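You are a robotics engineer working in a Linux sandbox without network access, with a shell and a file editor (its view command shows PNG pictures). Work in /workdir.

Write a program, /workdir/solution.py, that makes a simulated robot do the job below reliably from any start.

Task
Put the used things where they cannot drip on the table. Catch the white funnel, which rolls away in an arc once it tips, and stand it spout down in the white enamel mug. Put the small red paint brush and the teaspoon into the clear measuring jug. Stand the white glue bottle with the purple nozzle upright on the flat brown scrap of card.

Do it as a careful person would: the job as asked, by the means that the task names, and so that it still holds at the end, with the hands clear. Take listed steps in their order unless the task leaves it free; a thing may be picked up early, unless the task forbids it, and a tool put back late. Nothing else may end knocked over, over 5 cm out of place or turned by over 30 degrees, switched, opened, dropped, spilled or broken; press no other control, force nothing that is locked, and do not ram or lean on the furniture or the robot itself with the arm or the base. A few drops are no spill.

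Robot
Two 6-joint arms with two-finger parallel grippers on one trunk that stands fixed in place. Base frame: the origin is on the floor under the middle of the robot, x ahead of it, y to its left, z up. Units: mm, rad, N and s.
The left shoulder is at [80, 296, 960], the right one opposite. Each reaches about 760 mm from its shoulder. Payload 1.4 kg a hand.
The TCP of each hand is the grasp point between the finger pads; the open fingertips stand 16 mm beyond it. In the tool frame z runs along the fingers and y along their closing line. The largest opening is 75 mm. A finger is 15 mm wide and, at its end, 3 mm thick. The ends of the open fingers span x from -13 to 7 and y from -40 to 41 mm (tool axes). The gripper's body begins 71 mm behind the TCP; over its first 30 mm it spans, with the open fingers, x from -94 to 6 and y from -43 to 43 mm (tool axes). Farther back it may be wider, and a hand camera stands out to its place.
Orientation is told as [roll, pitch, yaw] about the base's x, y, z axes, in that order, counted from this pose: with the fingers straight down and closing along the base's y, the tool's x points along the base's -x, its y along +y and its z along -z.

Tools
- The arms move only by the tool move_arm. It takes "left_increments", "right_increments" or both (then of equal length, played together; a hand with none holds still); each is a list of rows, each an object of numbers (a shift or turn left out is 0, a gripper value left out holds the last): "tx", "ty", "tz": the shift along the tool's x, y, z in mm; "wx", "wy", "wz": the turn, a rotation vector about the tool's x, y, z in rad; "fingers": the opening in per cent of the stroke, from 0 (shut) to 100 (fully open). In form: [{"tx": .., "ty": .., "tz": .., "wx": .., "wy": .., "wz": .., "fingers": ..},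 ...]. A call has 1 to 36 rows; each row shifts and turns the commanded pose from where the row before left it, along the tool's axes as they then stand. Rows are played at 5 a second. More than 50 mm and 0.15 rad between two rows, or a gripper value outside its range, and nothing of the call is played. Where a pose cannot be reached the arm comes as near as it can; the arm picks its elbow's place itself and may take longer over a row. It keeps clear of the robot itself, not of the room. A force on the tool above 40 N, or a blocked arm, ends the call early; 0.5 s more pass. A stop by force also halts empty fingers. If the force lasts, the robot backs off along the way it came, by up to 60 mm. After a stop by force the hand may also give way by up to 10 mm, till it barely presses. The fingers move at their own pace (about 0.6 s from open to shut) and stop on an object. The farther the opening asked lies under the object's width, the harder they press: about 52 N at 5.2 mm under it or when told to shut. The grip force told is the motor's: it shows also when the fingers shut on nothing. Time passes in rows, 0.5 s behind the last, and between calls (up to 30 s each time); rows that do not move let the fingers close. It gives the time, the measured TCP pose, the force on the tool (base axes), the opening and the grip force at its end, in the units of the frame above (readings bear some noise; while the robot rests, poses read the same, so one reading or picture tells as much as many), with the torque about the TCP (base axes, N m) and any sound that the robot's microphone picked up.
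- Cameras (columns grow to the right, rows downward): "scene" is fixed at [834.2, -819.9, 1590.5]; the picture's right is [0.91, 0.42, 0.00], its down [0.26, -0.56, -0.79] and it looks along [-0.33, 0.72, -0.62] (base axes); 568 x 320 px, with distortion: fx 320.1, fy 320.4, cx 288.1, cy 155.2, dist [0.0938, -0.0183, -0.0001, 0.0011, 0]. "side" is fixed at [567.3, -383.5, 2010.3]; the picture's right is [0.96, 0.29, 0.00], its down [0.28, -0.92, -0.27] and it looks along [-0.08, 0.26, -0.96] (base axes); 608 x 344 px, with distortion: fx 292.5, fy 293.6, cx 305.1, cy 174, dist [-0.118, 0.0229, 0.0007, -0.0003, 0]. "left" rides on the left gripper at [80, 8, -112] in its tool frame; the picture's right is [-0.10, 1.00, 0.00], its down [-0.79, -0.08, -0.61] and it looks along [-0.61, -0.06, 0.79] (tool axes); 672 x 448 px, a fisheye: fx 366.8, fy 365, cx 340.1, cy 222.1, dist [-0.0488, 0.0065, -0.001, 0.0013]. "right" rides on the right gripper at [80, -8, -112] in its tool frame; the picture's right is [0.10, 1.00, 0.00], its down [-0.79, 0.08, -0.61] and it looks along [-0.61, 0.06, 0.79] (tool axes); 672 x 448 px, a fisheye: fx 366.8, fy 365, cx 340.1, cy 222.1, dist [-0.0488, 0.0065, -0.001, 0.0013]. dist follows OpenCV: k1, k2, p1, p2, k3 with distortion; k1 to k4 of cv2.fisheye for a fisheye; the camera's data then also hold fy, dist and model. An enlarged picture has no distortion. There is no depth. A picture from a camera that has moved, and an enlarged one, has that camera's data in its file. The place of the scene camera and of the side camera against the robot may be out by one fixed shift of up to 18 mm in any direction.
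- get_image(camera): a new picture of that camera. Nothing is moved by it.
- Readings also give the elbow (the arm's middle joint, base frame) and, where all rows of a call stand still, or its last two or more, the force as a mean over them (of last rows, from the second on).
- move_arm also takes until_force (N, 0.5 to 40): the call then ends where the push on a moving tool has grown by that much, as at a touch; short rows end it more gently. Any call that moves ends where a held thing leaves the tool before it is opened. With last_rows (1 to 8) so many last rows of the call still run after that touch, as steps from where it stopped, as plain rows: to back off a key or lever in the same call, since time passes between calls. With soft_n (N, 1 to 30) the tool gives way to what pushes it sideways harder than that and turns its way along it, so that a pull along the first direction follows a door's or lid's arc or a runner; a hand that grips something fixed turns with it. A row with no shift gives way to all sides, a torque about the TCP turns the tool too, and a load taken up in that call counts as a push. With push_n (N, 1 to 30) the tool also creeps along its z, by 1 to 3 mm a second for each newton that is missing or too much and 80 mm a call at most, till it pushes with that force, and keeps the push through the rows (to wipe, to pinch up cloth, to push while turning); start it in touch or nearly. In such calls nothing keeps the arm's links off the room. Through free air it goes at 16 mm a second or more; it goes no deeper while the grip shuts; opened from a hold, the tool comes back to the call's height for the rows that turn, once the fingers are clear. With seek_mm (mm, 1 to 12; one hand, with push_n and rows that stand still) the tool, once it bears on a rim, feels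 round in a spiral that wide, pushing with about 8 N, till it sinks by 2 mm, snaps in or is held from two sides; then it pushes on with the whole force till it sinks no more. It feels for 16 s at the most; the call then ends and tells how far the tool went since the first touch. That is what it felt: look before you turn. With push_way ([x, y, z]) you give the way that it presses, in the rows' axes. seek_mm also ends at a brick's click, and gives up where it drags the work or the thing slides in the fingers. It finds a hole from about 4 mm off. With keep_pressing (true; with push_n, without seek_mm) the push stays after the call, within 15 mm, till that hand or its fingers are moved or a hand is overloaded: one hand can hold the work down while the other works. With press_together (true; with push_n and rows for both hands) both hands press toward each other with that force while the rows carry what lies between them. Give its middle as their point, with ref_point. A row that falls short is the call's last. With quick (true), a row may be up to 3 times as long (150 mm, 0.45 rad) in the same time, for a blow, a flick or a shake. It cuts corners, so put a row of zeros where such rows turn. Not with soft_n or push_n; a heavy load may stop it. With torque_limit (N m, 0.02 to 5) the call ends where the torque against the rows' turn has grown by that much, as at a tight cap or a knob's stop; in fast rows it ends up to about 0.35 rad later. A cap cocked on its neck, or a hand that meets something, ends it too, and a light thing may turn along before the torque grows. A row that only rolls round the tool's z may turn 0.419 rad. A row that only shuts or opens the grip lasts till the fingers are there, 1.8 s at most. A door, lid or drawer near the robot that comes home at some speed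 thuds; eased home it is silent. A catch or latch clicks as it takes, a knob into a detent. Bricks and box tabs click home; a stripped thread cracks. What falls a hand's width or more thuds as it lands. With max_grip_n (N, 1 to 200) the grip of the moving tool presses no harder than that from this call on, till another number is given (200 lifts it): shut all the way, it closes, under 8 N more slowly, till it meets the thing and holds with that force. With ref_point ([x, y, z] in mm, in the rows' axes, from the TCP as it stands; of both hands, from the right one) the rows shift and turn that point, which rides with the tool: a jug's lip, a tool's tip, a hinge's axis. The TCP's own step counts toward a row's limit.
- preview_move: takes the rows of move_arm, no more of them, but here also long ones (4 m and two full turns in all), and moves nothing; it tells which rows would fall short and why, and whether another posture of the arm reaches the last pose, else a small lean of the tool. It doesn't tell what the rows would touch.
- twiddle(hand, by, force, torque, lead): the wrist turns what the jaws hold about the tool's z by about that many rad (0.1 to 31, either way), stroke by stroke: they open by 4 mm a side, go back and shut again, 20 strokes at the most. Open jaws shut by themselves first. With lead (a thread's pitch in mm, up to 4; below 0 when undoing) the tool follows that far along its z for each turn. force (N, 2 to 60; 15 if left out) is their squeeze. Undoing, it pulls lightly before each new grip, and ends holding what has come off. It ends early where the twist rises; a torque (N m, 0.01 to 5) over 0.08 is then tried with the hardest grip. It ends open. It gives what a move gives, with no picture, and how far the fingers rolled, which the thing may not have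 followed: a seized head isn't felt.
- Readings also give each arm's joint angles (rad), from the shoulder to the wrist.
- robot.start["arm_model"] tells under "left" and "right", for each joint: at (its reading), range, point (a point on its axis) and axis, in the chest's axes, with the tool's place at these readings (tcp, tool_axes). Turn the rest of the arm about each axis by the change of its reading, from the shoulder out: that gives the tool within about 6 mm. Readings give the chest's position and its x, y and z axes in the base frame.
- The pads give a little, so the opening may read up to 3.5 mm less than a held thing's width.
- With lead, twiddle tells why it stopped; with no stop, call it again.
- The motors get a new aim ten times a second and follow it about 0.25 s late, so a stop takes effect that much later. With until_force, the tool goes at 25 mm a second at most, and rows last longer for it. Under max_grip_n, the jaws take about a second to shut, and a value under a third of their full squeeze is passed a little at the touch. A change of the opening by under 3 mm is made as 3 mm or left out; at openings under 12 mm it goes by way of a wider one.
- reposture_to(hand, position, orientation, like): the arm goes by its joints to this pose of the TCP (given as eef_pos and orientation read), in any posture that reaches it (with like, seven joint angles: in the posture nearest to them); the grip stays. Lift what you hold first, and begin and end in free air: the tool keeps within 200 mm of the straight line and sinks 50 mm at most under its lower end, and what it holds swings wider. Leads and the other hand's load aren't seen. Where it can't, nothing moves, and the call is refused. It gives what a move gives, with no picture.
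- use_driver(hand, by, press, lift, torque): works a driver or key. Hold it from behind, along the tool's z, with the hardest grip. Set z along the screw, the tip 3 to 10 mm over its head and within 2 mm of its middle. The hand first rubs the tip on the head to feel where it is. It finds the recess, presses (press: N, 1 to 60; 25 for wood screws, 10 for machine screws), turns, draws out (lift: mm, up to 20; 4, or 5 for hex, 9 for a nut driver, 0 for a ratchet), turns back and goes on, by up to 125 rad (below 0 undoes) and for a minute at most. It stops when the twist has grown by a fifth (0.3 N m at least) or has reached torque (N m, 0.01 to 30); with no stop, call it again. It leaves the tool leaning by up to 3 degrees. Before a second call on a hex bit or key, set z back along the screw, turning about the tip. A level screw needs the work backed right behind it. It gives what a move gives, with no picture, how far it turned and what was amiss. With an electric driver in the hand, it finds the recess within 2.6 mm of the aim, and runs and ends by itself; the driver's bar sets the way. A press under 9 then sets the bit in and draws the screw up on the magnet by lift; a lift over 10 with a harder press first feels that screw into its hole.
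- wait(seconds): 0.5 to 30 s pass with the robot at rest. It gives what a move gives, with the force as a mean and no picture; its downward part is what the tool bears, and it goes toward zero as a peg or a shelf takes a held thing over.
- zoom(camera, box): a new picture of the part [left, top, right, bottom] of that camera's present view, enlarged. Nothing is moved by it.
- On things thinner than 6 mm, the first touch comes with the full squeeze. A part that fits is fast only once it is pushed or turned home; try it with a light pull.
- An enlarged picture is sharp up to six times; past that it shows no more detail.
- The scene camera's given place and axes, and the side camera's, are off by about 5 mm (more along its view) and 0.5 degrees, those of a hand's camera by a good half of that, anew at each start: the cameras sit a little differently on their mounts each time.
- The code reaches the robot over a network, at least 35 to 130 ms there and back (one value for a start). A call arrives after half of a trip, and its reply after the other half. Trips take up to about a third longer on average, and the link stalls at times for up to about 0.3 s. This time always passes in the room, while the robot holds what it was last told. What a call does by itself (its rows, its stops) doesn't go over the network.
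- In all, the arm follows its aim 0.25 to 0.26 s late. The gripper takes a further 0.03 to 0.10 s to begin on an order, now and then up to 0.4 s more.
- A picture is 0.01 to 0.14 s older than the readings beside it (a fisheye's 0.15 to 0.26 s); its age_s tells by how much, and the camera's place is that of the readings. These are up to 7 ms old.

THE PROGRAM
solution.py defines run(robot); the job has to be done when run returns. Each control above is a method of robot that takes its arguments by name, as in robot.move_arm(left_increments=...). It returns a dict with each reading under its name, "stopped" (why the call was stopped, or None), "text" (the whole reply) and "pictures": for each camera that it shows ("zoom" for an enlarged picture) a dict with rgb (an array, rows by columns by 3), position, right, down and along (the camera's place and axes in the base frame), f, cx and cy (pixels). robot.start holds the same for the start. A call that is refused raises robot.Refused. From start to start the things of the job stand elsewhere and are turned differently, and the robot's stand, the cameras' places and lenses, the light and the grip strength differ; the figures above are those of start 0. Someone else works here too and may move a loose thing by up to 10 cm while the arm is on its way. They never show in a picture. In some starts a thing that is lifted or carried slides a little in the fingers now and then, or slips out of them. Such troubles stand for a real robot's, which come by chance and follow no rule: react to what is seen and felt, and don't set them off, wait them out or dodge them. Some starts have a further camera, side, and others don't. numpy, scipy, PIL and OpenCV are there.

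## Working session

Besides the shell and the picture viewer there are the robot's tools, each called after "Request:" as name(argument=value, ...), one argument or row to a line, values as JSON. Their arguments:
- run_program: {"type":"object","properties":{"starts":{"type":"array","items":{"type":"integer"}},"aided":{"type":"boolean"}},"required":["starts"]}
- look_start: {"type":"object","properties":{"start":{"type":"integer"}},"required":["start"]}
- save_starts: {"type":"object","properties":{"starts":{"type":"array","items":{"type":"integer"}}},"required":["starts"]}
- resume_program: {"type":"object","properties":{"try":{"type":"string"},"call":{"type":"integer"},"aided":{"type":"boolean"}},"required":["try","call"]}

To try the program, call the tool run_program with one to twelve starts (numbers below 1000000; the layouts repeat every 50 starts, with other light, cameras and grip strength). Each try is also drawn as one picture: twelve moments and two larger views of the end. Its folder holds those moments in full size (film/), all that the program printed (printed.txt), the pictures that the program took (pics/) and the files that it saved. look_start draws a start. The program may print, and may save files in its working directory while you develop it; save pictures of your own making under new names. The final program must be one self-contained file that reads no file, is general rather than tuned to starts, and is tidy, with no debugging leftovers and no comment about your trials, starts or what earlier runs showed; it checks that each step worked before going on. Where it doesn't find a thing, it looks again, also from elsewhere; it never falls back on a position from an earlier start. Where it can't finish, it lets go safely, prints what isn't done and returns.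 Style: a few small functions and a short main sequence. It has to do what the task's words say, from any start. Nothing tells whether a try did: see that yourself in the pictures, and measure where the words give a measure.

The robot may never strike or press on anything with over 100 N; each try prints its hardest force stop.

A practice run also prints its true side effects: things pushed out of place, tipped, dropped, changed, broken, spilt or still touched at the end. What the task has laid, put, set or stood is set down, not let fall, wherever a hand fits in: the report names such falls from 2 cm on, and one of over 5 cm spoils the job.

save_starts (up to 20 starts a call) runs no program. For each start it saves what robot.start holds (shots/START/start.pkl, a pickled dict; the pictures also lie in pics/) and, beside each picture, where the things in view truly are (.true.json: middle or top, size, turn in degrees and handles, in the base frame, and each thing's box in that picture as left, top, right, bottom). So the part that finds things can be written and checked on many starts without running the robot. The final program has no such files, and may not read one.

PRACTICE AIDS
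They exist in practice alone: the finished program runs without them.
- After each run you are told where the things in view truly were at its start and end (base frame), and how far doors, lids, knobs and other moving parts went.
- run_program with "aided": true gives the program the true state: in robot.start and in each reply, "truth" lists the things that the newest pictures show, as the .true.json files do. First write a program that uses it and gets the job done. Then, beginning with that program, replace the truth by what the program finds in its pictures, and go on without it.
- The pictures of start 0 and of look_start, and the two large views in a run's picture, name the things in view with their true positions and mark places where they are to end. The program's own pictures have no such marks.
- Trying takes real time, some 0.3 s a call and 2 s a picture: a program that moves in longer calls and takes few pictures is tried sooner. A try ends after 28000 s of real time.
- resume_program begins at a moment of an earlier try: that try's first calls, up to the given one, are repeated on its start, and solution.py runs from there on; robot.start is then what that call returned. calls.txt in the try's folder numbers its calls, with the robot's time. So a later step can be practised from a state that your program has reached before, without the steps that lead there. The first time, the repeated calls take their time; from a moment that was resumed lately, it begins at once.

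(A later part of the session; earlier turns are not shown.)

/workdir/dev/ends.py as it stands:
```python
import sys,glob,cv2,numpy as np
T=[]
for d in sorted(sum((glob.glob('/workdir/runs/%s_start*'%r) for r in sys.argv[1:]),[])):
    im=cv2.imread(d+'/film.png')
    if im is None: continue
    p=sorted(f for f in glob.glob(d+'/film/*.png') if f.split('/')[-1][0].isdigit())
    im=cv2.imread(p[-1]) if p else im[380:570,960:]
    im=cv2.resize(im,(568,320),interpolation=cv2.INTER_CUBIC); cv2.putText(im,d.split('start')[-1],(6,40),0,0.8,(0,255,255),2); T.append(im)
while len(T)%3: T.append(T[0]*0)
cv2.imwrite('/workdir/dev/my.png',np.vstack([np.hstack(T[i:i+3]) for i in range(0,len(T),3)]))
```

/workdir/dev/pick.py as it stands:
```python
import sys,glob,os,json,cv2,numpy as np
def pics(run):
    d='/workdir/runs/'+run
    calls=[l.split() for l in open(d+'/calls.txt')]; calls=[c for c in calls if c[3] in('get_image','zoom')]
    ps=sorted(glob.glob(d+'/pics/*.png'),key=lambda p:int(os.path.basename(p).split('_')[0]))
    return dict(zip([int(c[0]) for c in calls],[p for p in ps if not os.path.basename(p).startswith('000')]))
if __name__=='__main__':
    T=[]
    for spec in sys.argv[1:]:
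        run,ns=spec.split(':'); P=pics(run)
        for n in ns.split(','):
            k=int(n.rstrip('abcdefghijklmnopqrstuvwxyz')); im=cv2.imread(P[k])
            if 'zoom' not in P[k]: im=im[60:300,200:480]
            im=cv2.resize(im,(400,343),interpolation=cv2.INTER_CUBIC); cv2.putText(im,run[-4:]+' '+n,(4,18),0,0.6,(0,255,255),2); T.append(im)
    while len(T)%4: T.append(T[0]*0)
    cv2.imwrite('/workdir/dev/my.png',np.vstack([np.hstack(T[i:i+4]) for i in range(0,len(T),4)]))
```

View /workdir/dev/my.png

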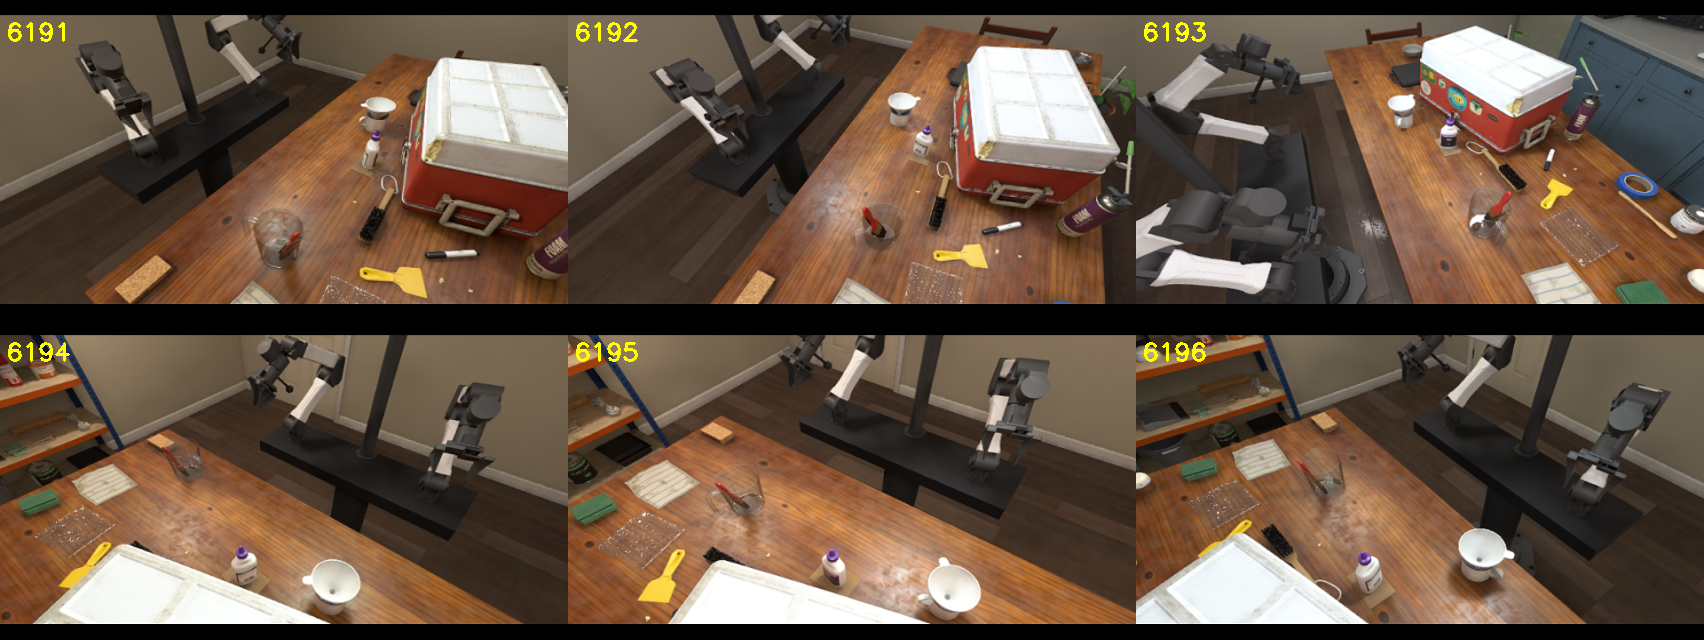

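Request:
run_program(
  starts=[6197,6198,6199,6200,6201,6202],
)

```text
start 6197: the program ran to its end; ended at 571 s after 511 calls; force stops 0; side effects: none; picture: runs/073_start6197/film.png
truly, at the start (base frame, mm): funnel middle [593.0, 1.0, 942.0], turned -78.0 degrees; enamel mug middle [626.0, 390.0, 920.0], turned -117.0 degrees; paint brush middle [407.0, -388.0, 887.0], turned 96.0 degrees; measuring jug middle [680.0, -279.0, 952.0], turned 148.0 degrees; teaspoon middle [433.0, -132.0, 887.0], turned -152.0 degrees; glue bottle middle [465.0, 239.0, 967.0], turned 2.0 degrees; scrap card middle [729.0, 140.0, 881.0], turned -90.0 degrees; sanding block middle [480.0, -600.0, 895.0], turned -90.0 degrees
truly, at the end (base frame, mm): funnel middle [624.0, 410.0, 946.0], turned 142.0 degrees; enamel mug middle [626.0, 390.0, 920.0], turned -117.0 degrees; paint brush middle [731.0, -283.0, 971.0], turned -178.0 degrees; measuring jug middle [680.0, -279.0, 952.0], turned 148.0 degrees; teaspoon middle [718.0, -297.0, 946.0], turned 132.0 degrees; glue bottle middle [731.0, 138.0, 970.0], turned -10.0 degrees; scrap card middle [729.0, 140.0, 881.0], turned -90.0 degrees; sanding block middle [480.0, -600.0, 895.0], turned -90.0 degrees
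truly, parts that move: cooler latch turns from 0 (shut) to 90 (open) degrees: -0 at the start, -0 to -0 on the way, -0 at the end; tool case clasp turns from 0 (shut) to 75 (open) degrees: 0 at the start, 0 to 0 on the way, 0 at the end; plain end carrying handle turns from 0 (shut) to 168 (open) degrees: -0 at the start, -0 to -0 on the way, -0 at the end; cooler lid turns from 0 (shut) to 100 (open) degrees: -0 at the start, -0 to -0 on the way, -0 at the end; tool case lid turns from 0 (shut) to 105 (open) degrees: -0 at the start, -0 to -0 on the way, -0 at the end; drain end carrying handle turns from 0 (shut) to 168 (open) degrees: -0 at the start, -0 to -0 on the way, -0 at the end
deliver spoon - the spoon has moved
deliver spoon - the right arm stopped: stopped in row 5 (right hand): the held thing left the tool; the commanded pose is now the measured one

start 6198: the program ran to its end; ended at 635 s after 622 calls; force stops 1, the hardest at 40 N; side effects: none; picture: runs/073_start6198/film.png
truly, at the start (base frame, mm): funnel middle [491.0, 127.0, 942.0], turned -146.0 degrees; enamel mug middle [596.0, 289.0, 920.0], turned 179.0 degrees; paint brush middle [407.0, -257.0, 887.0], turned 160.0 degrees; measuring jug middle [618.0, -276.0, 952.0], turned -140.0 degrees; teaspoon middle [420.0, -140.0, 887.0], turned -141.0 degrees; glue bottle middle [484.0, 316.0, 967.0], turned 170.0 degrees; scrap card middle [679.0, 90.0, 881.0], turned -90.0 degrees; sanding block middle [430.0, -650.0, 895.0], turned -90.0 degrees
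truly, at the end (base frame, mm): funnel middle [605.0, 284.0, 946.0], turned -136.0 degrees; enamel mug middle [596.0, 289.0, 920.0], turned 179.0 degrees; paint brush middle [667.0, -267.0, 970.0], turned 174.0 degrees; measuring jug middle [618.0, -276.0, 952.0], turned -140.0 degrees; teaspoon middle [641.0, -251.0, 941.0], turned -145.0 degrees; glue bottle middle [681.0, 95.0, 970.0], turned 154.0 degrees; scrap card middle [679.0, 90.0, 881.0], turned -90.0 degrees; sanding block middle [430.0, -650.0, 895.0], turned -90.0 degrees
truly, parts that move: cooler latch turns from 0 (shut) to 90 (open) degrees: -0 at the start, -0 to -0 on the way, -0 at the end; tool case clasp turns from 0 (shut) to 75 (open) degrees: 0 at the start, 0 to 0 on the way, 0 at the end; tool case lid turns from 0 (shut) to 105 (open) degrees: -0 at the start, -0 to -0 on the way, -0 at the end; plain end carrying handle turns from 0 (shut) to 168 (open) degrees: -0 at the start, -0 to -0 on the way, -0 at the end; cooler lid turns from 0 (shut) to 100 (open) degrees: -0 at the start, -0 to -0 on the way, -0 at the end; drain end carrying handle turns from 0 (shut) to 168 (open) degrees: -0 at the start, -0 to -0 on the way, -0 at the end
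deliver brush - the brush has moved
deliver brush - the right arm stopped: stopped in row 1 (right hand): the force on the tool passed its limit at 40 N (the readings are from after the stop); the commanded pose is now the measured one

start 6199: the program ran to its end; ended at 637 s after 535 calls; force stops 0; side effects: none; picture: runs/073_start6199/film.png
truly, at the start (base frame, mm): funnel middle [551.0, 37.0, 942.0], turned -35.0 degrees; enamel mug middle [633.0, 249.0, 920.0], turned -24.0 degrees; paint brush middle [480.0, -455.0, 887.0], turned -118.0 degrees; measuring jug middle [733.0, -430.0, 952.0], turned -79.0 degrees; teaspoon middle [581.0, -189.0, 887.0], turned -42.0 degrees; glue bottle middle [407.0, 155.0, 967.0], turned -15.0 degrees; scrap card middle [729.0, 40.0, 881.0], turned -90.0 degrees; sanding block middle [480.0, -700.0, 895.0], turned -90.0 degrees
truly, at the end (base frame, mm): funnel middle [629.0, 257.0, 946.0], turned 31.0 degrees; enamel mug middle [633.0, 249.0, 920.0], turned -24.0 degrees; paint brush middle [767.0, -424.0, 971.0], turned -179.0 degrees; measuring jug middle [733.0, -431.0, 952.0], turned -79.0 degrees; teaspoon middle [700.0, -415.0, 950.0], turned -29.0 degrees; glue bottle middle [718.0, 42.0, 970.0], turned -21.0 degrees; scrap card middle [729.0, 40.0, 881.0], turned -90.0 degrees
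truly, parts that move: cooler latch turns from 0 (shut) to 90 (open) degrees: -0 at the start, -0 to -0 on the way, -0 at the end; tool case clasp turns from 0 (shut) to 75 (open) degrees: 0 at the start, 0 to 0 on the way, 0 at the end; tool case lid turns from 0 (shut) to 105 (open) degrees: -0 at the start, -0 to -0 on the way, -0 at the end; plain end carrying handle turns from 0 (shut) to 168 (open) degrees: -0 at the start, -0 to -0 on the way, -0 at the end; cooler lid turns from 0 (shut) to 100 (open) degrees: -0 at the start, -0 to -0 on the way, -0 at the end; drain end carrying handle turns from 0 (shut) to 168 (open) degrees: -0 at the start, -0 to -0 on the way, -0 at the end
deliver spoon - the right arm stopped: stopped in row 7 (right hand): the held thing left the tool; the commanded pose is now the measured one

start 6200: the program ran to its end; ended at 515 s after 487 calls; force stops 0; side effects: none; picture: runs/073_start6200/film.png
truly, at the start (base frame, mm): funnel middle [595.0, -95.0, 942.0], turned -54.0 degrees; enamel mug middle [624.0, 219.0, 920.0], turned 32.0 degrees; paint brush middle [488.0, -423.0, 887.0], turned 99.0 degrees; measuring jug middle [689.0, -387.0, 952.0], turned -26.0 degrees; teaspoon middle [414.0, -131.0, 887.0], turned 118.0 degrees; glue bottle middle [436.0, 322.0, 967.0], turned -177.0 degrees; scrap card middle [729.0, 40.0, 881.0], turned -90.0 degrees; sanding block middle [480.0, -700.0, 895.0], turned -90.0 degrees
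truly, at the end (base frame, mm): funnel middle [602.0, 223.0, 946.0], turned 121.0 degrees; enamel mug middle [624.0, 219.0, 920.0], turned 32.0 degrees; paint brush middle [703.0, -373.0, 968.0], turned -178.0 degrees; measuring jug middle [689.0, -387.0, 952.0], turned -26.0 degrees; teaspoon middle [671.0, -378.0, 944.0], turned -174.0 degrees; glue bottle middle [718.0, 44.0, 970.0], turned 158.0 degrees; scrap card middle [729.0, 40.0, 881.0], turned -90.0 degrees
truly, parts that move: cooler latch turns from 0 (shut) to 90 (open) degrees: -0 at the start, -0 to -0 on the way, -0 at the end; tool case clasp turns from 0 (shut) to 75 (open) degrees: 0 at the start, 0 to 0 on the way, 0 at the end; plain end carrying handle turns from 0 (shut) to 168 (open) degrees: -0 at the start, -0 to -0 on the way, -0 at the end; tool case lid turns from 0 (shut) to 105 (open) degrees: -0 at the start, -0 to -0 on the way, -0 at the end; cooler lid turns from 0 (shut) to 100 (open) degrees: -0 at the start, -0 to -0 on the way, -0 at the end; drain end carrying handle turns from 0 (shut) to 168 (open) degrees: -0 at the start, -0 to -0 on the way, -0 at the end
deliver spoon - the fingers missed the spoon

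start 6201: the program ran to its end; ended at 527 s after 474 calls; force stops 0; side effects: none; picture: runs/073_start6201/film.png
truly, at the start (base frame, mm): funnel middle [592.0, -31.0, 942.0], turned -2.0 degrees; enamel mug middle [538.0, 203.0, 920.0], turned -17.0 degrees; paint brush middle [426.0, -382.0, 887.0], turned -75.0 degrees; measuring jug middle [647.0, -275.0, 952.0], turned -158.0 degrees; teaspoon middle [481.0, 38.0, 887.0], turned 85.0 degrees; glue bottle middle [494.0, 313.0, 967.0], turned -120.0 degrees; scrap card middle [729.0, 140.0, 881.0], turned -90.0 degrees; sanding block middle [480.0, -600.0, 895.0], turned -90.0 degrees
truly, at the end (base frame, mm): funnel middle [530.0, 214.0, 946.0], turned 47.0 degrees; enamel mug middle [538.0, 203.0, 920.0], turned -17.0 degrees; paint brush middle [695.0, -271.0, 969.0], turned 173.0 degrees; measuring jug middle [647.0, -275.0, 952.0], turned -158.0 degrees; teaspoon middle [662.0, -262.0, 944.0], turned 172.0 degrees; glue bottle middle [726.0, 142.0, 970.0], turned -90.0 degrees; scrap card middle [729.0, 140.0, 881.0], turned -90.0 degrees; sanding block middle [480.0, -600.0, 895.0], turned -90.0 degrees
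truly, parts that move: cooler latch turns from 0 (shut) to 90 (open) degrees: -0 at the start, -0 to -0 on the way, -0 at the end; tool case clasp turns from 0 (shut) to 75 (open) degrees: 0 at the start, 0 to 0 on the way, 0 at the end; plain end carrying handle turns from 0 (shut) to 168 (open) degrees: -0 at the start, -0 to -0 on the way, -0 at the end; cooler lid turns from 0 (shut) to 100 (open) degrees: -0 at the start, -0 to -0 on the way, -0 at the end; drain end carrying handle turns from 0 (shut) to 168 (open) degrees: -0 at the start, -0 to -0 on the way, -0 at the end

start 6202: the program ran to its end; ended at 649 s after 553 calls; force stops 0; side effects: none; picture: runs/073_start6202/film.png
truly, at the start (base frame, mm): funnel middle [576.0, 155.0, 942.0], turned 42.0 degrees; enamel mug middle [620.0, 360.0, 920.0], turned -123.0 degrees; paint brush middle [454.0, -297.0, 887.0], turned 56.0 degrees; measuring jug middle [712.0, -221.0, 952.0], turned 140.0 degrees; teaspoon middle [580.0, -37.0, 887.0], turned 21.0 degrees; glue bottle middle [491.0, 332.0, 967.0], turned -26.0 degrees; scrap card middle [729.0, 140.0, 881.0], turned -90.0 degrees; sanding block middle [480.0, -600.0, 895.0], turned -90.0 degrees
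truly, at the end (base frame, mm): funnel middle [638.0, 368.0, 946.0], turned -39.0 degrees; enamel mug middle [620.0, 360.0, 920.0], turned -123.0 degrees; paint brush middle [759.0, -231.0, 970.0], turned -180.0 degrees; measuring jug middle [712.0, -221.0, 952.0], turned 140.0 degrees; teaspoon middle [739.0, -215.0, 946.0], turned -169.0 degrees; glue bottle middle [729.0, 141.0, 970.0], turned -15.0 degrees; scrap card middle [729.0, 140.0, 881.0], turned -90.0 degrees; sanding block middle [480.0, -600.0, 895.0], turned -90.0 degrees
truly, parts that move: cooler latch turns from 0 (shut) to 90 (open) degrees: -0 at the start, -0 to -0 on the way, -0 at the end; tool case clasp turns from 0 (shut) to 75 (open) degrees: 0 at the start, 0 to 0 on the way, 0 at the end; plain end carrying handle turns from 0 (shut) to 168 (open) degrees: -0 at the start, -0 to -0 on the way, -0 at the end; cooler lid turns from 0 (shut) to 100 (open) degrees: -0 at the start, -0 to -0 on the way, -0 at the end; drain end carrying handle turns from 0 (shut) to 168 (open) degrees: -0 at the start, -0 to -0 on the way, -0 at the end
deliver brush - the brush has moved
deliver brush - the right arm stopped: stopped in row 7 (right hand): the held thing left the tool; the commanded pose is now the measured one
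```

```bash
cd /workdir/dev; export OMP_NUM_THREADS=1; python ends.py 073; python - <<'E'
L=[l.split() for l in open('/workdir/runs/073_start6198/calls.txt')]
out=[];prev=None
for c in L:
    k={'move_arm':'M','wait':'w','get_image':'i','zoom':'z','reposture_to':'R'}[c[3]]
    if k=='M' and prev!='M': out.append('\n%s@%s:'%(c[0],c[1]))
    if k=='w' and prev=='M': out.append(' [%s]'%c[0])
    out.append(k); prev=k
s=''.join(out).split('\n')
print(' | '.join(s[16:42]))
E
```

```text
85@146.9:MM [87]wiwizz | 93@155.0:MM [95]wiwizz | 101@160.1:MMMMMMMM [109]wiwizz | 115@181.9:MM [117]wiwizzz | 124@187.2:MMM [127]wiwizzz | 134@194.3:MMMMMMMM [142]wiwizzwiwizzzzzzzzzzzz | 164@220.5:MM [166]wiwizz | 172@231.3:MMMM [176]wiwizzzzzzzzzzzz | 192@248.8:MM [194]wiwizz | 200@256.5:MM [202]wiwizz | 208@261.6:MMMMMMMMMM [218]wiwizzzzzzzzzzzz | 234@286.6:MM [236]wiwizz | 242@294.3:MM [244]wiwizz | 250@299.4:MMMMMMMM [258]wiwizz | 264@317.0:MM [266]wiwizz | 272@322.1:MM [274]wiwizz | 280@327.6:MMMMMMM [287]wiwizzzzzzzzzzzz | 303@349.0:MM [305]wiwizz | 311@358.1:M [312]wiwizz | 318@361.9:MMMMMM [324]wiwizz | 330@379.2:MMM [333]wiwizzz | 340@386.4:MMMMMMMMMMM [351]wiwizzwiwizzzzzzzzzzzzwiwizzzzzzzzzzzz | 389@429.9:MM [391]wiwizz | 397@437.9:MM [399]wiwizz | 405@443.0:MMMMMM [411]wiwizz | 417@456.1:MM [419]wiwizz
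```

View /workdir/dev/my.png

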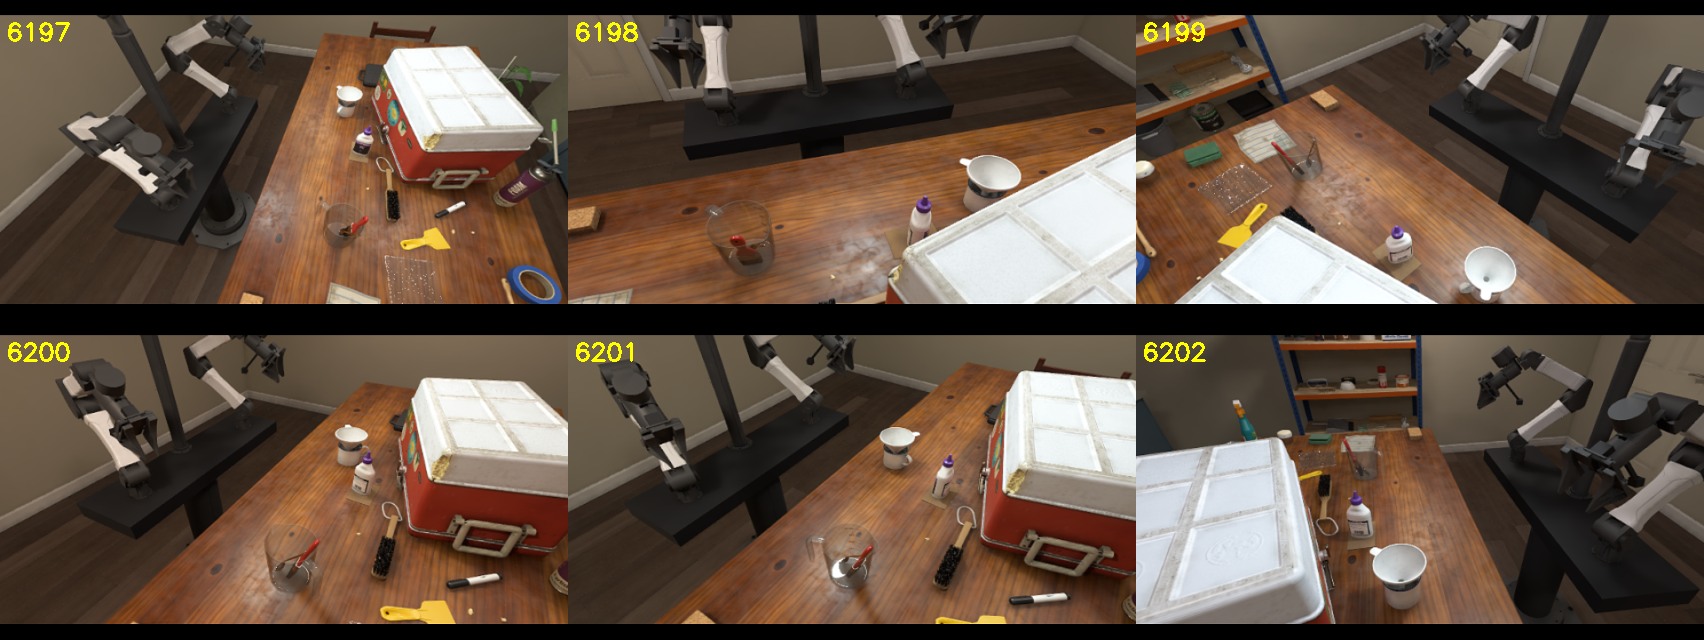

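```bash
cd /workdir/dev; export OMP_NUM_THREADS=1; python pick.py 073_start6198:197,198,199,205,206,207,247,248,249,261,262,263; sed -n 206,218p ../runs/073_start6198/calls.txt
```

```text
206 260.3 s zoom
207 260.4 s zoom
208 261.6 s move_arm
209 262.8 s move_arm
210 263.9 s move_arm
211 265.1 s move_arm
212 266.3 s move_arm
213 267.1 s move_arm
214 267.9 s move_arm
215 269.1 s move_arm
216 271.1 s move_arm
217 274.2 s move_arm
218 275.2 s wait
```

View /workdir/dev/my.png

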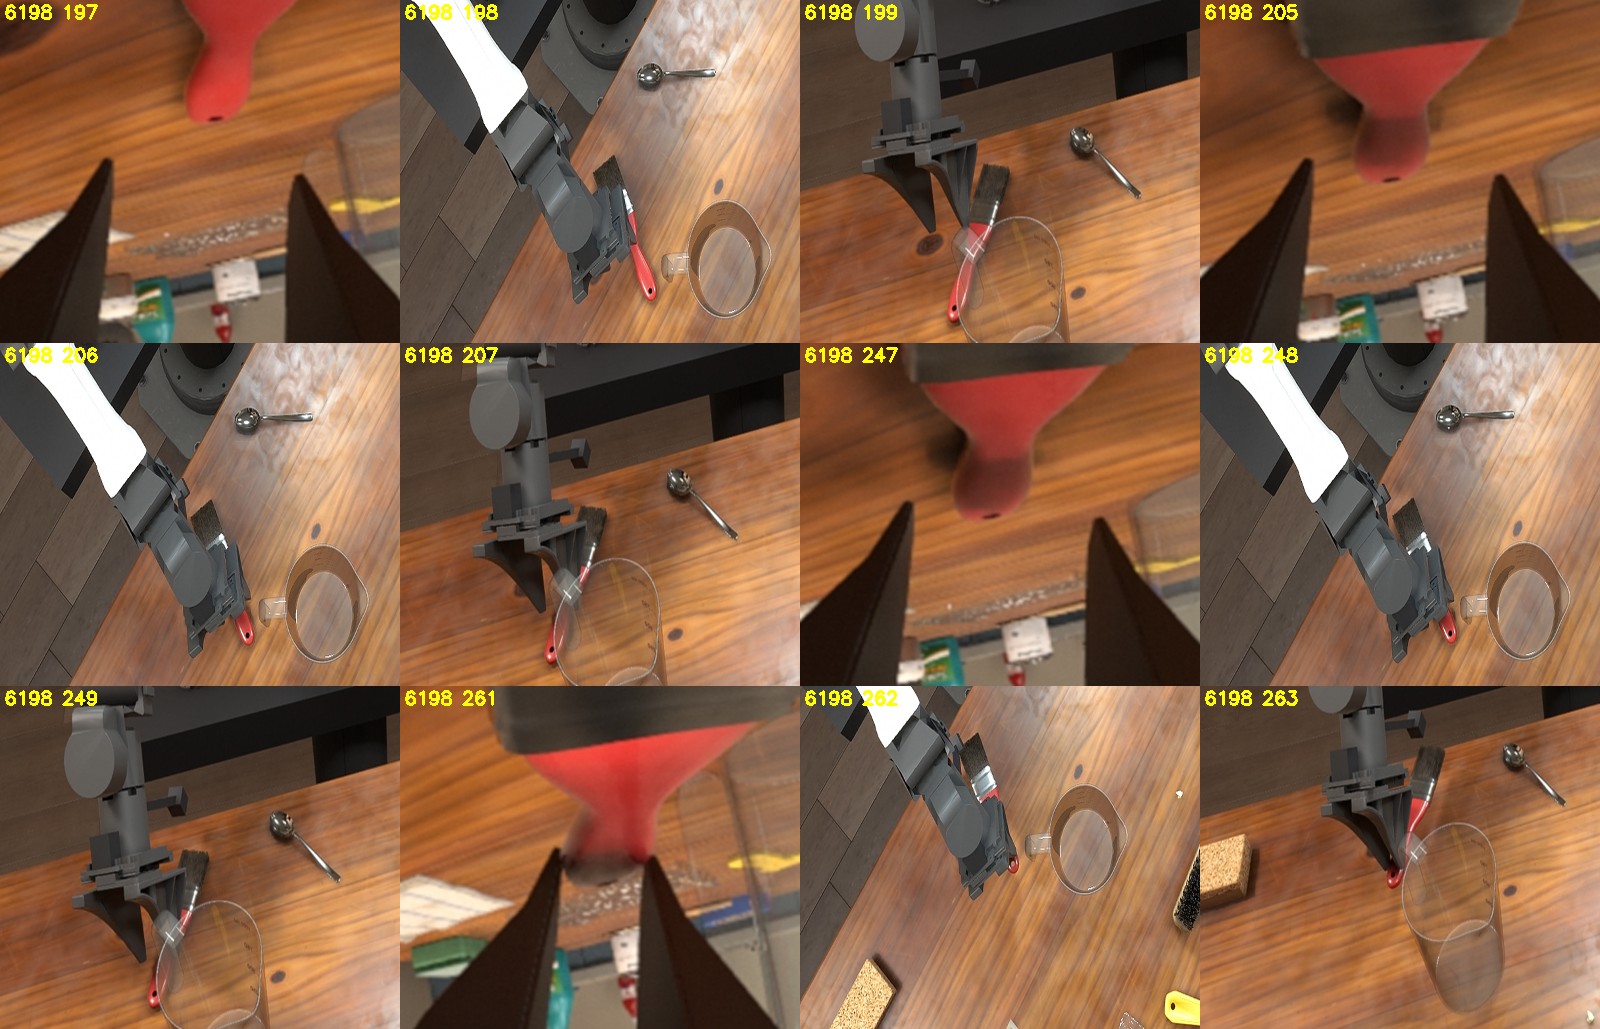

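Request:
run_program(
  starts=[71203,71204,71205,71206,71207,71208],
)

```text
start 71203: the program ran to its end; ended at 508 s after 464 calls; force stops 0; side effects: none; picture: runs/074_start71203/film.png
truly, at the start (base frame, mm): funnel middle [395.0, 51.0, 942.0], turned 80.0 degrees; enamel mug middle [583.0, 368.0, 920.0], turned -29.0 degrees; paint brush middle [394.0, -413.0, 887.0], turned -63.0 degrees; measuring jug middle [629.0, -285.0, 952.0], turned 118.0 degrees; teaspoon middle [516.0, -125.0, 887.0], turned -25.0 degrees; glue bottle middle [415.0, 269.0, 967.0], turned 175.0 degrees; scrap card middle [679.0, 140.0, 881.0], turned -90.0 degrees; sanding block middle [430.0, -600.0, 895.0], turned -90.0 degrees
truly, at the end (base frame, mm): funnel middle [561.0, 368.0, 946.0], turned -116.0 degrees; enamel mug middle [583.0, 368.0, 920.0], turned -29.0 degrees; paint brush middle [672.0, -296.0, 970.0], turned 178.0 degrees; measuring jug middle [629.0, -285.0, 952.0], turned 118.0 degrees; teaspoon middle [639.0, -298.0, 945.0], turned -175.0 degrees; glue bottle middle [680.0, 142.0, 970.0], turned 174.0 degrees; scrap card middle [679.0, 140.0, 881.0], turned -90.0 degrees; sanding block middle [430.0, -600.0, 895.0], turned -90.0 degrees
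truly, parts that move: cooler latch turns from 0 (shut) to 90 (open) degrees: -0 at the start, -0 to -0 on the way, -0 at the end; tool case clasp turns from 0 (shut) to 75 (open) degrees: 0 at the start, 0 to 0 on the way, 0 at the end; plain end carrying handle turns from 0 (shut) to 168 (open) degrees: -0 at the start, -0 to -0 on the way, -0 at the end; tool case lid turns from 0 (shut) to 105 (open) degrees: -0 at the start, -0 to -0 on the way, -0 at the end; cooler lid turns from 0 (shut) to 100 (open) degrees: -0 at the start, -0 to -0 on the way, -0 at the end; drain end carrying handle turns from 0 (shut) to 168 (open) degrees: -0 at the start, -0 to -0 on the way, -0 at the end

start 71204: the program ran to its end; ended at 536 s after 500 calls; force stops 0; side effects: none; picture: runs/074_start71204/film.png
truly, at the start (base frame, mm): funnel middle [591.0, -31.0, 942.0], turned 19.0 degrees; enamel mug middle [629.0, 325.0, 920.0], turned 43.0 degrees; paint brush middle [480.0, -440.0, 887.0], turned -78.0 degrees; measuring jug middle [640.0, -401.0, 952.0], turned 45.0 degrees; teaspoon middle [429.0, -305.0, 887.0], turned -2.0 degrees; glue bottle middle [472.0, 314.0, 967.0], turned 179.0 degrees; scrap card middle [729.0, 40.0, 881.0], turned -90.0 degrees; sanding block middle [480.0, -700.0, 895.0], turned -90.0 degrees
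truly, at the end (base frame, mm): funnel middle [623.0, 323.0, 946.0], turned 58.0 degrees; enamel mug middle [629.0, 325.0, 920.0], turned 43.0 degrees; paint brush middle [664.0, -409.0, 969.0], turned -178.0 degrees; measuring jug middle [640.0, -401.0, 952.0], turned 45.0 degrees; teaspoon middle [632.0, -428.0, 938.0], turned 173.0 degrees; glue bottle middle [730.0, 44.0, 970.0], turned 123.0 degrees; scrap card middle [729.0, 40.0, 881.0], turned -90.0 degrees
truly, parts that move: cooler latch turns from 0 (shut) to 90 (open) degrees: -0 at the start, -0 to -0 on the way, -0 at the end; tool case clasp turns from 0 (shut) to 75 (open) degrees: 0 at the start, 0 to 0 on the way, 0 at the end; tool case lid turns from 0 (shut) to 105 (open) degrees: -0 at the start, -0 to -0 on the way, -0 at the end; plain end carrying handle turns from 0 (shut) to 168 (open) degrees: -0 at the start, -0 to -0 on the way, -0 at the end; cooler lid turns from 0 (shut) to 100 (open) degrees: -0 at the start, -0 to -0 on the way, -0 at the end; drain end carrying handle turns from 0 (shut) to 168 (open) degrees: -0 at the start, -0 to -0 on the way, -0 at the end

start 71205: the program ran to its end; ended at 650 s after 511 calls; force stops 0; side effects: none; picture: runs/074_start71205/film.png
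truly, at the start (base frame, mm): funnel middle [561.0, -112.0, 942.0], turned -82.0 degrees; enamel mug middle [402.0, 225.0, 920.0], turned 180.0 degrees; paint brush middle [418.0, -468.0, 887.0], turned -97.0 degrees; measuring jug middle [590.0, -413.0, 952.0], turned -16.0 degrees; teaspoon middle [403.0, -59.0, 887.0], turned -47.0 degrees; glue bottle middle [500.0, 336.0, 967.0], turned 69.0 degrees; scrap card middle [679.0, 90.0, 881.0], turned -90.0 degrees; sanding block middle [430.0, -650.0, 895.0], turned -90.0 degrees
truly, at the end (base frame, mm): funnel middle [422.0, 218.0, 946.0], turned -52.0 degrees; enamel mug middle [402.0, 225.0, 920.0], turned 180.0 degrees; paint brush middle [613.0, -412.0, 970.0], turned 175.0 degrees; measuring jug middle [590.0, -413.0, 952.0], turned -16.0 degrees; teaspoon middle [579.0, -406.0, 945.0], turned 179.0 degrees; glue bottle middle [680.0, 91.0, 970.0], turned 79.0 degrees; scrap card middle [679.0, 90.0, 881.0], turned -90.0 degrees; sanding block middle [430.0, -650.0, 895.0], turned -90.0 degrees
truly, parts that move: cooler latch turns from 0 (shut) to 90 (open) degrees: -0 at the start, -0 to -0 on the way, -0 at the end; tool case clasp turns from 0 (shut) to 75 (open) degrees: 0 at the start, 0 to 0 on the way, 0 at the end; tool case lid turns from 0 (shut) to 105 (open) degrees: -0 at the start, -0 to -0 on the way, -0 at the end; plain end carrying handle turns from 0 (shut) to 168 (open) degrees: -0 at the start, -0 to -0 on the way, -0 at the end; cooler lid turns from 0 (shut) to 100 (open) degrees: -0 at the start, -0 to -0 on the way, -0 at the end; drain end carrying handle turns from 0 (shut) to 168 (open) degrees: -0 at the start, -0 to -0 on the way, -0 at the end
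deliver brush - the right arm stopped: stopped in row 7 (right hand): the held thing left the tool; the commanded pose is now the measured one
deliver spoon - the right arm stopped: stopped in row 3 (right hand): the held thing left the tool; the commanded pose is now the measured one

start 71206: the program ran to its end; ended at 644 s after 587 calls; force stops 0; side effects: none; picture: runs/074_start71206/film.png
truly, at the start (base frame, mm): funnel middle [569.0, 92.0, 942.0], turned 43.0 degrees; enamel mug middle [553.0, 288.0, 920.0], turned -96.0 degrees; paint brush middle [470.0, -371.0, 887.0], turned -74.0 degrees; measuring jug middle [617.0, -338.0, 952.0], turned 80.0 degrees; teaspoon middle [557.0, -121.0, 887.0], turned -59.0 degrees; glue bottle middle [436.0, 263.0, 967.0], turned -29.0 degrees; scrap card middle [729.0, 140.0, 881.0], turned -90.0 degrees; sanding block middle [480.0, -600.0, 895.0], turned -90.0 degrees
truly, at the end (base frame, mm): funnel middle [559.0, 309.0, 946.0], turned 69.0 degrees; enamel mug middle [553.0, 288.0, 920.0], turned -96.0 degrees; paint brush middle [648.0, -349.0, 970.0], turned 178.0 degrees; measuring jug middle [617.0, -338.0, 952.0], turned 80.0 degrees; teaspoon middle [614.0, -358.0, 944.0], turned -173.0 degrees; glue bottle middle [733.0, 144.0, 970.0], turned -13.0 degrees; scrap card middle [729.0, 140.0, 881.0], turned -90.0 degrees; sanding block middle [480.0, -600.0, 895.0], turned -90.0 degrees
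truly, parts that move: cooler latch turns from 0 (shut) to 90 (open) degrees: -0 at the start, -0 to -0 on the way, -0 at the end; tool case clasp turns from 0 (shut) to 75 (open) degrees: 0 at the start, 0 to 0 on the way, 0 at the end; plain end carrying handle turns from 0 (shut) to 168 (open) degrees: -0 at the start, -0 to -0 on the way, -0 at the end; drain end carrying handle turns from 0 (shut) to 168 (open) degrees: -0 at the start, -0 to -0 on the way, -0 at the end; cooler lid turns from 0 (shut) to 100 (open) degrees: -0 at the start, -0 to -0 on the way, -0 at the end
deliver brush - the brush has moved
deliver spoon - the right arm stopped: stopped in row 6 (right hand): the held thing left the tool; the commanded pose is now the measured one

start 71207: the program ran to its end; ended at 655 s after 619 calls; force stops 0; side effects: none; picture: runs/074_start71207/film.png
truly, at the start (base frame, mm): funnel middle [601.0, -27.0, 942.0], turned 3.0 degrees; enamel mug middle [597.0, 279.0, 920.0], turned 155.0 degrees; paint brush middle [475.0, -468.0, 887.0], turned -9.0 degrees; measuring jug middle [589.0, -234.0, 952.0], turned 160.0 degrees; teaspoon middle [422.0, -29.0, 887.0], turned -99.0 degrees; glue bottle middle [426.0, 317.0, 967.0], turned -33.0 degrees; scrap card middle [729.0, 90.0, 881.0], turned -90.0 degrees; sanding block middle [480.0, -650.0, 895.0], turned -90.0 degrees
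truly, at the end (base frame, mm): funnel middle [620.0, 279.0, 946.0], turned 23.0 degrees; enamel mug middle [597.0, 279.0, 920.0], turned 155.0 degrees; paint brush middle [641.0, -232.0, 971.0], turned -176.0 degrees; measuring jug middle [589.0, -234.0, 952.0], turned 160.0 degrees; teaspoon middle [612.0, -258.0, 937.0], turned -175.0 degrees; glue bottle middle [728.0, 91.0, 970.0], turned -19.0 degrees; scrap card middle [729.0, 90.0, 881.0], turned -90.0 degrees
truly, parts that move: cooler latch turns from 0 (shut) to 90 (open) degrees: -0 at the start, -0 to -0 on the way, -0 at the end; tool case clasp turns from 0 (shut) to 75 (open) degrees: 0 at the start, 0 to 0 on the way, 0 at the end; plain end carrying handle turns from 0 (shut) to 168 (open) degrees: -0 at the start, -0 to -0 on the way, -0 at the end; tool case lid turns from 0 (shut) to 105 (open) degrees: -0 at the start, -0 to -0 on the way, -0 at the end; cooler lid turns from 0 (shut) to 100 (open) degrees: -0 at the start, -0 to -0 on the way, -0 at the end; drain end carrying handle turns from 0 (shut) to 168 (open) degrees: -0 at the start, -0 to -0 on the way, -0 at the end

start 71208: the program ran to its end; ended at 541 s after 544 calls; force stops 0; side effects: none; picture: runs/074_start71208/film.png
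truly, at the start (base frame, mm): funnel middle [397.0, 50.0, 942.0], turned 103.0 degrees; enamel mug middle [529.0, 273.0, 920.0], turned 52.0 degrees; paint brush middle [394.0, -438.0, 887.0], turned -126.0 degrees; measuring jug middle [568.0, -413.0, 952.0], turned -179.0 degrees; teaspoon middle [515.0, -121.0, 887.0], turned 1.0 degrees; glue bottle middle [376.0, 327.0, 967.0], turned 118.0 degrees; scrap card middle [679.0, 90.0, 881.0], turned -90.0 degrees; sanding block middle [430.0, -650.0, 895.0], turned -90.0 degrees
truly, at the end (base frame, mm): funnel middle [522.0, 253.0, 946.0], turned -66.0 degrees; enamel mug middle [529.0, 273.0, 920.0], turned 52.0 degrees; paint brush middle [615.0, -429.0, 970.0], turned 155.0 degrees; measuring jug middle [568.0, -413.0, 952.0], turned -178.0 degrees; teaspoon middle [585.0, -417.0, 946.0], turned 161.0 degrees; glue bottle middle [679.0, 90.0, 970.0], turned 156.0 degrees; scrap card middle [679.0, 90.0, 881.0], turned -90.0 degrees; sanding block middle [430.0, -650.0, 895.0], turned -90.0 degrees
truly, parts that move: cooler latch turns from 0 (shut) to 90 (open) degrees: -0 at the start, -0 to -0 on the way, -0 at the end; tool case clasp turns from 0 (shut) to 75 (open) degrees: 0 at the start, 0 to 0 on the way, 0 at the end; tool case lid turns from 0 (shut) to 105 (open) degrees: -0 at the start, -0 to -0 on the way, -0 at the end; plain end carrying handle turns from 0 (shut) to 168 (open) degrees: -0 at the start, -0 to -0 on the way, -0 at the end; cooler lid turns from 0 (shut) to 100 (open) degrees: -0 at the start, -0 to -0 on the way, -0 at the end; drain end carrying handle turns from 0 (shut) to 168 (open) degrees: -0 at the start, -0 to -0 on the way, -0 at the end
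deliver funnel - the funnel has moved
```

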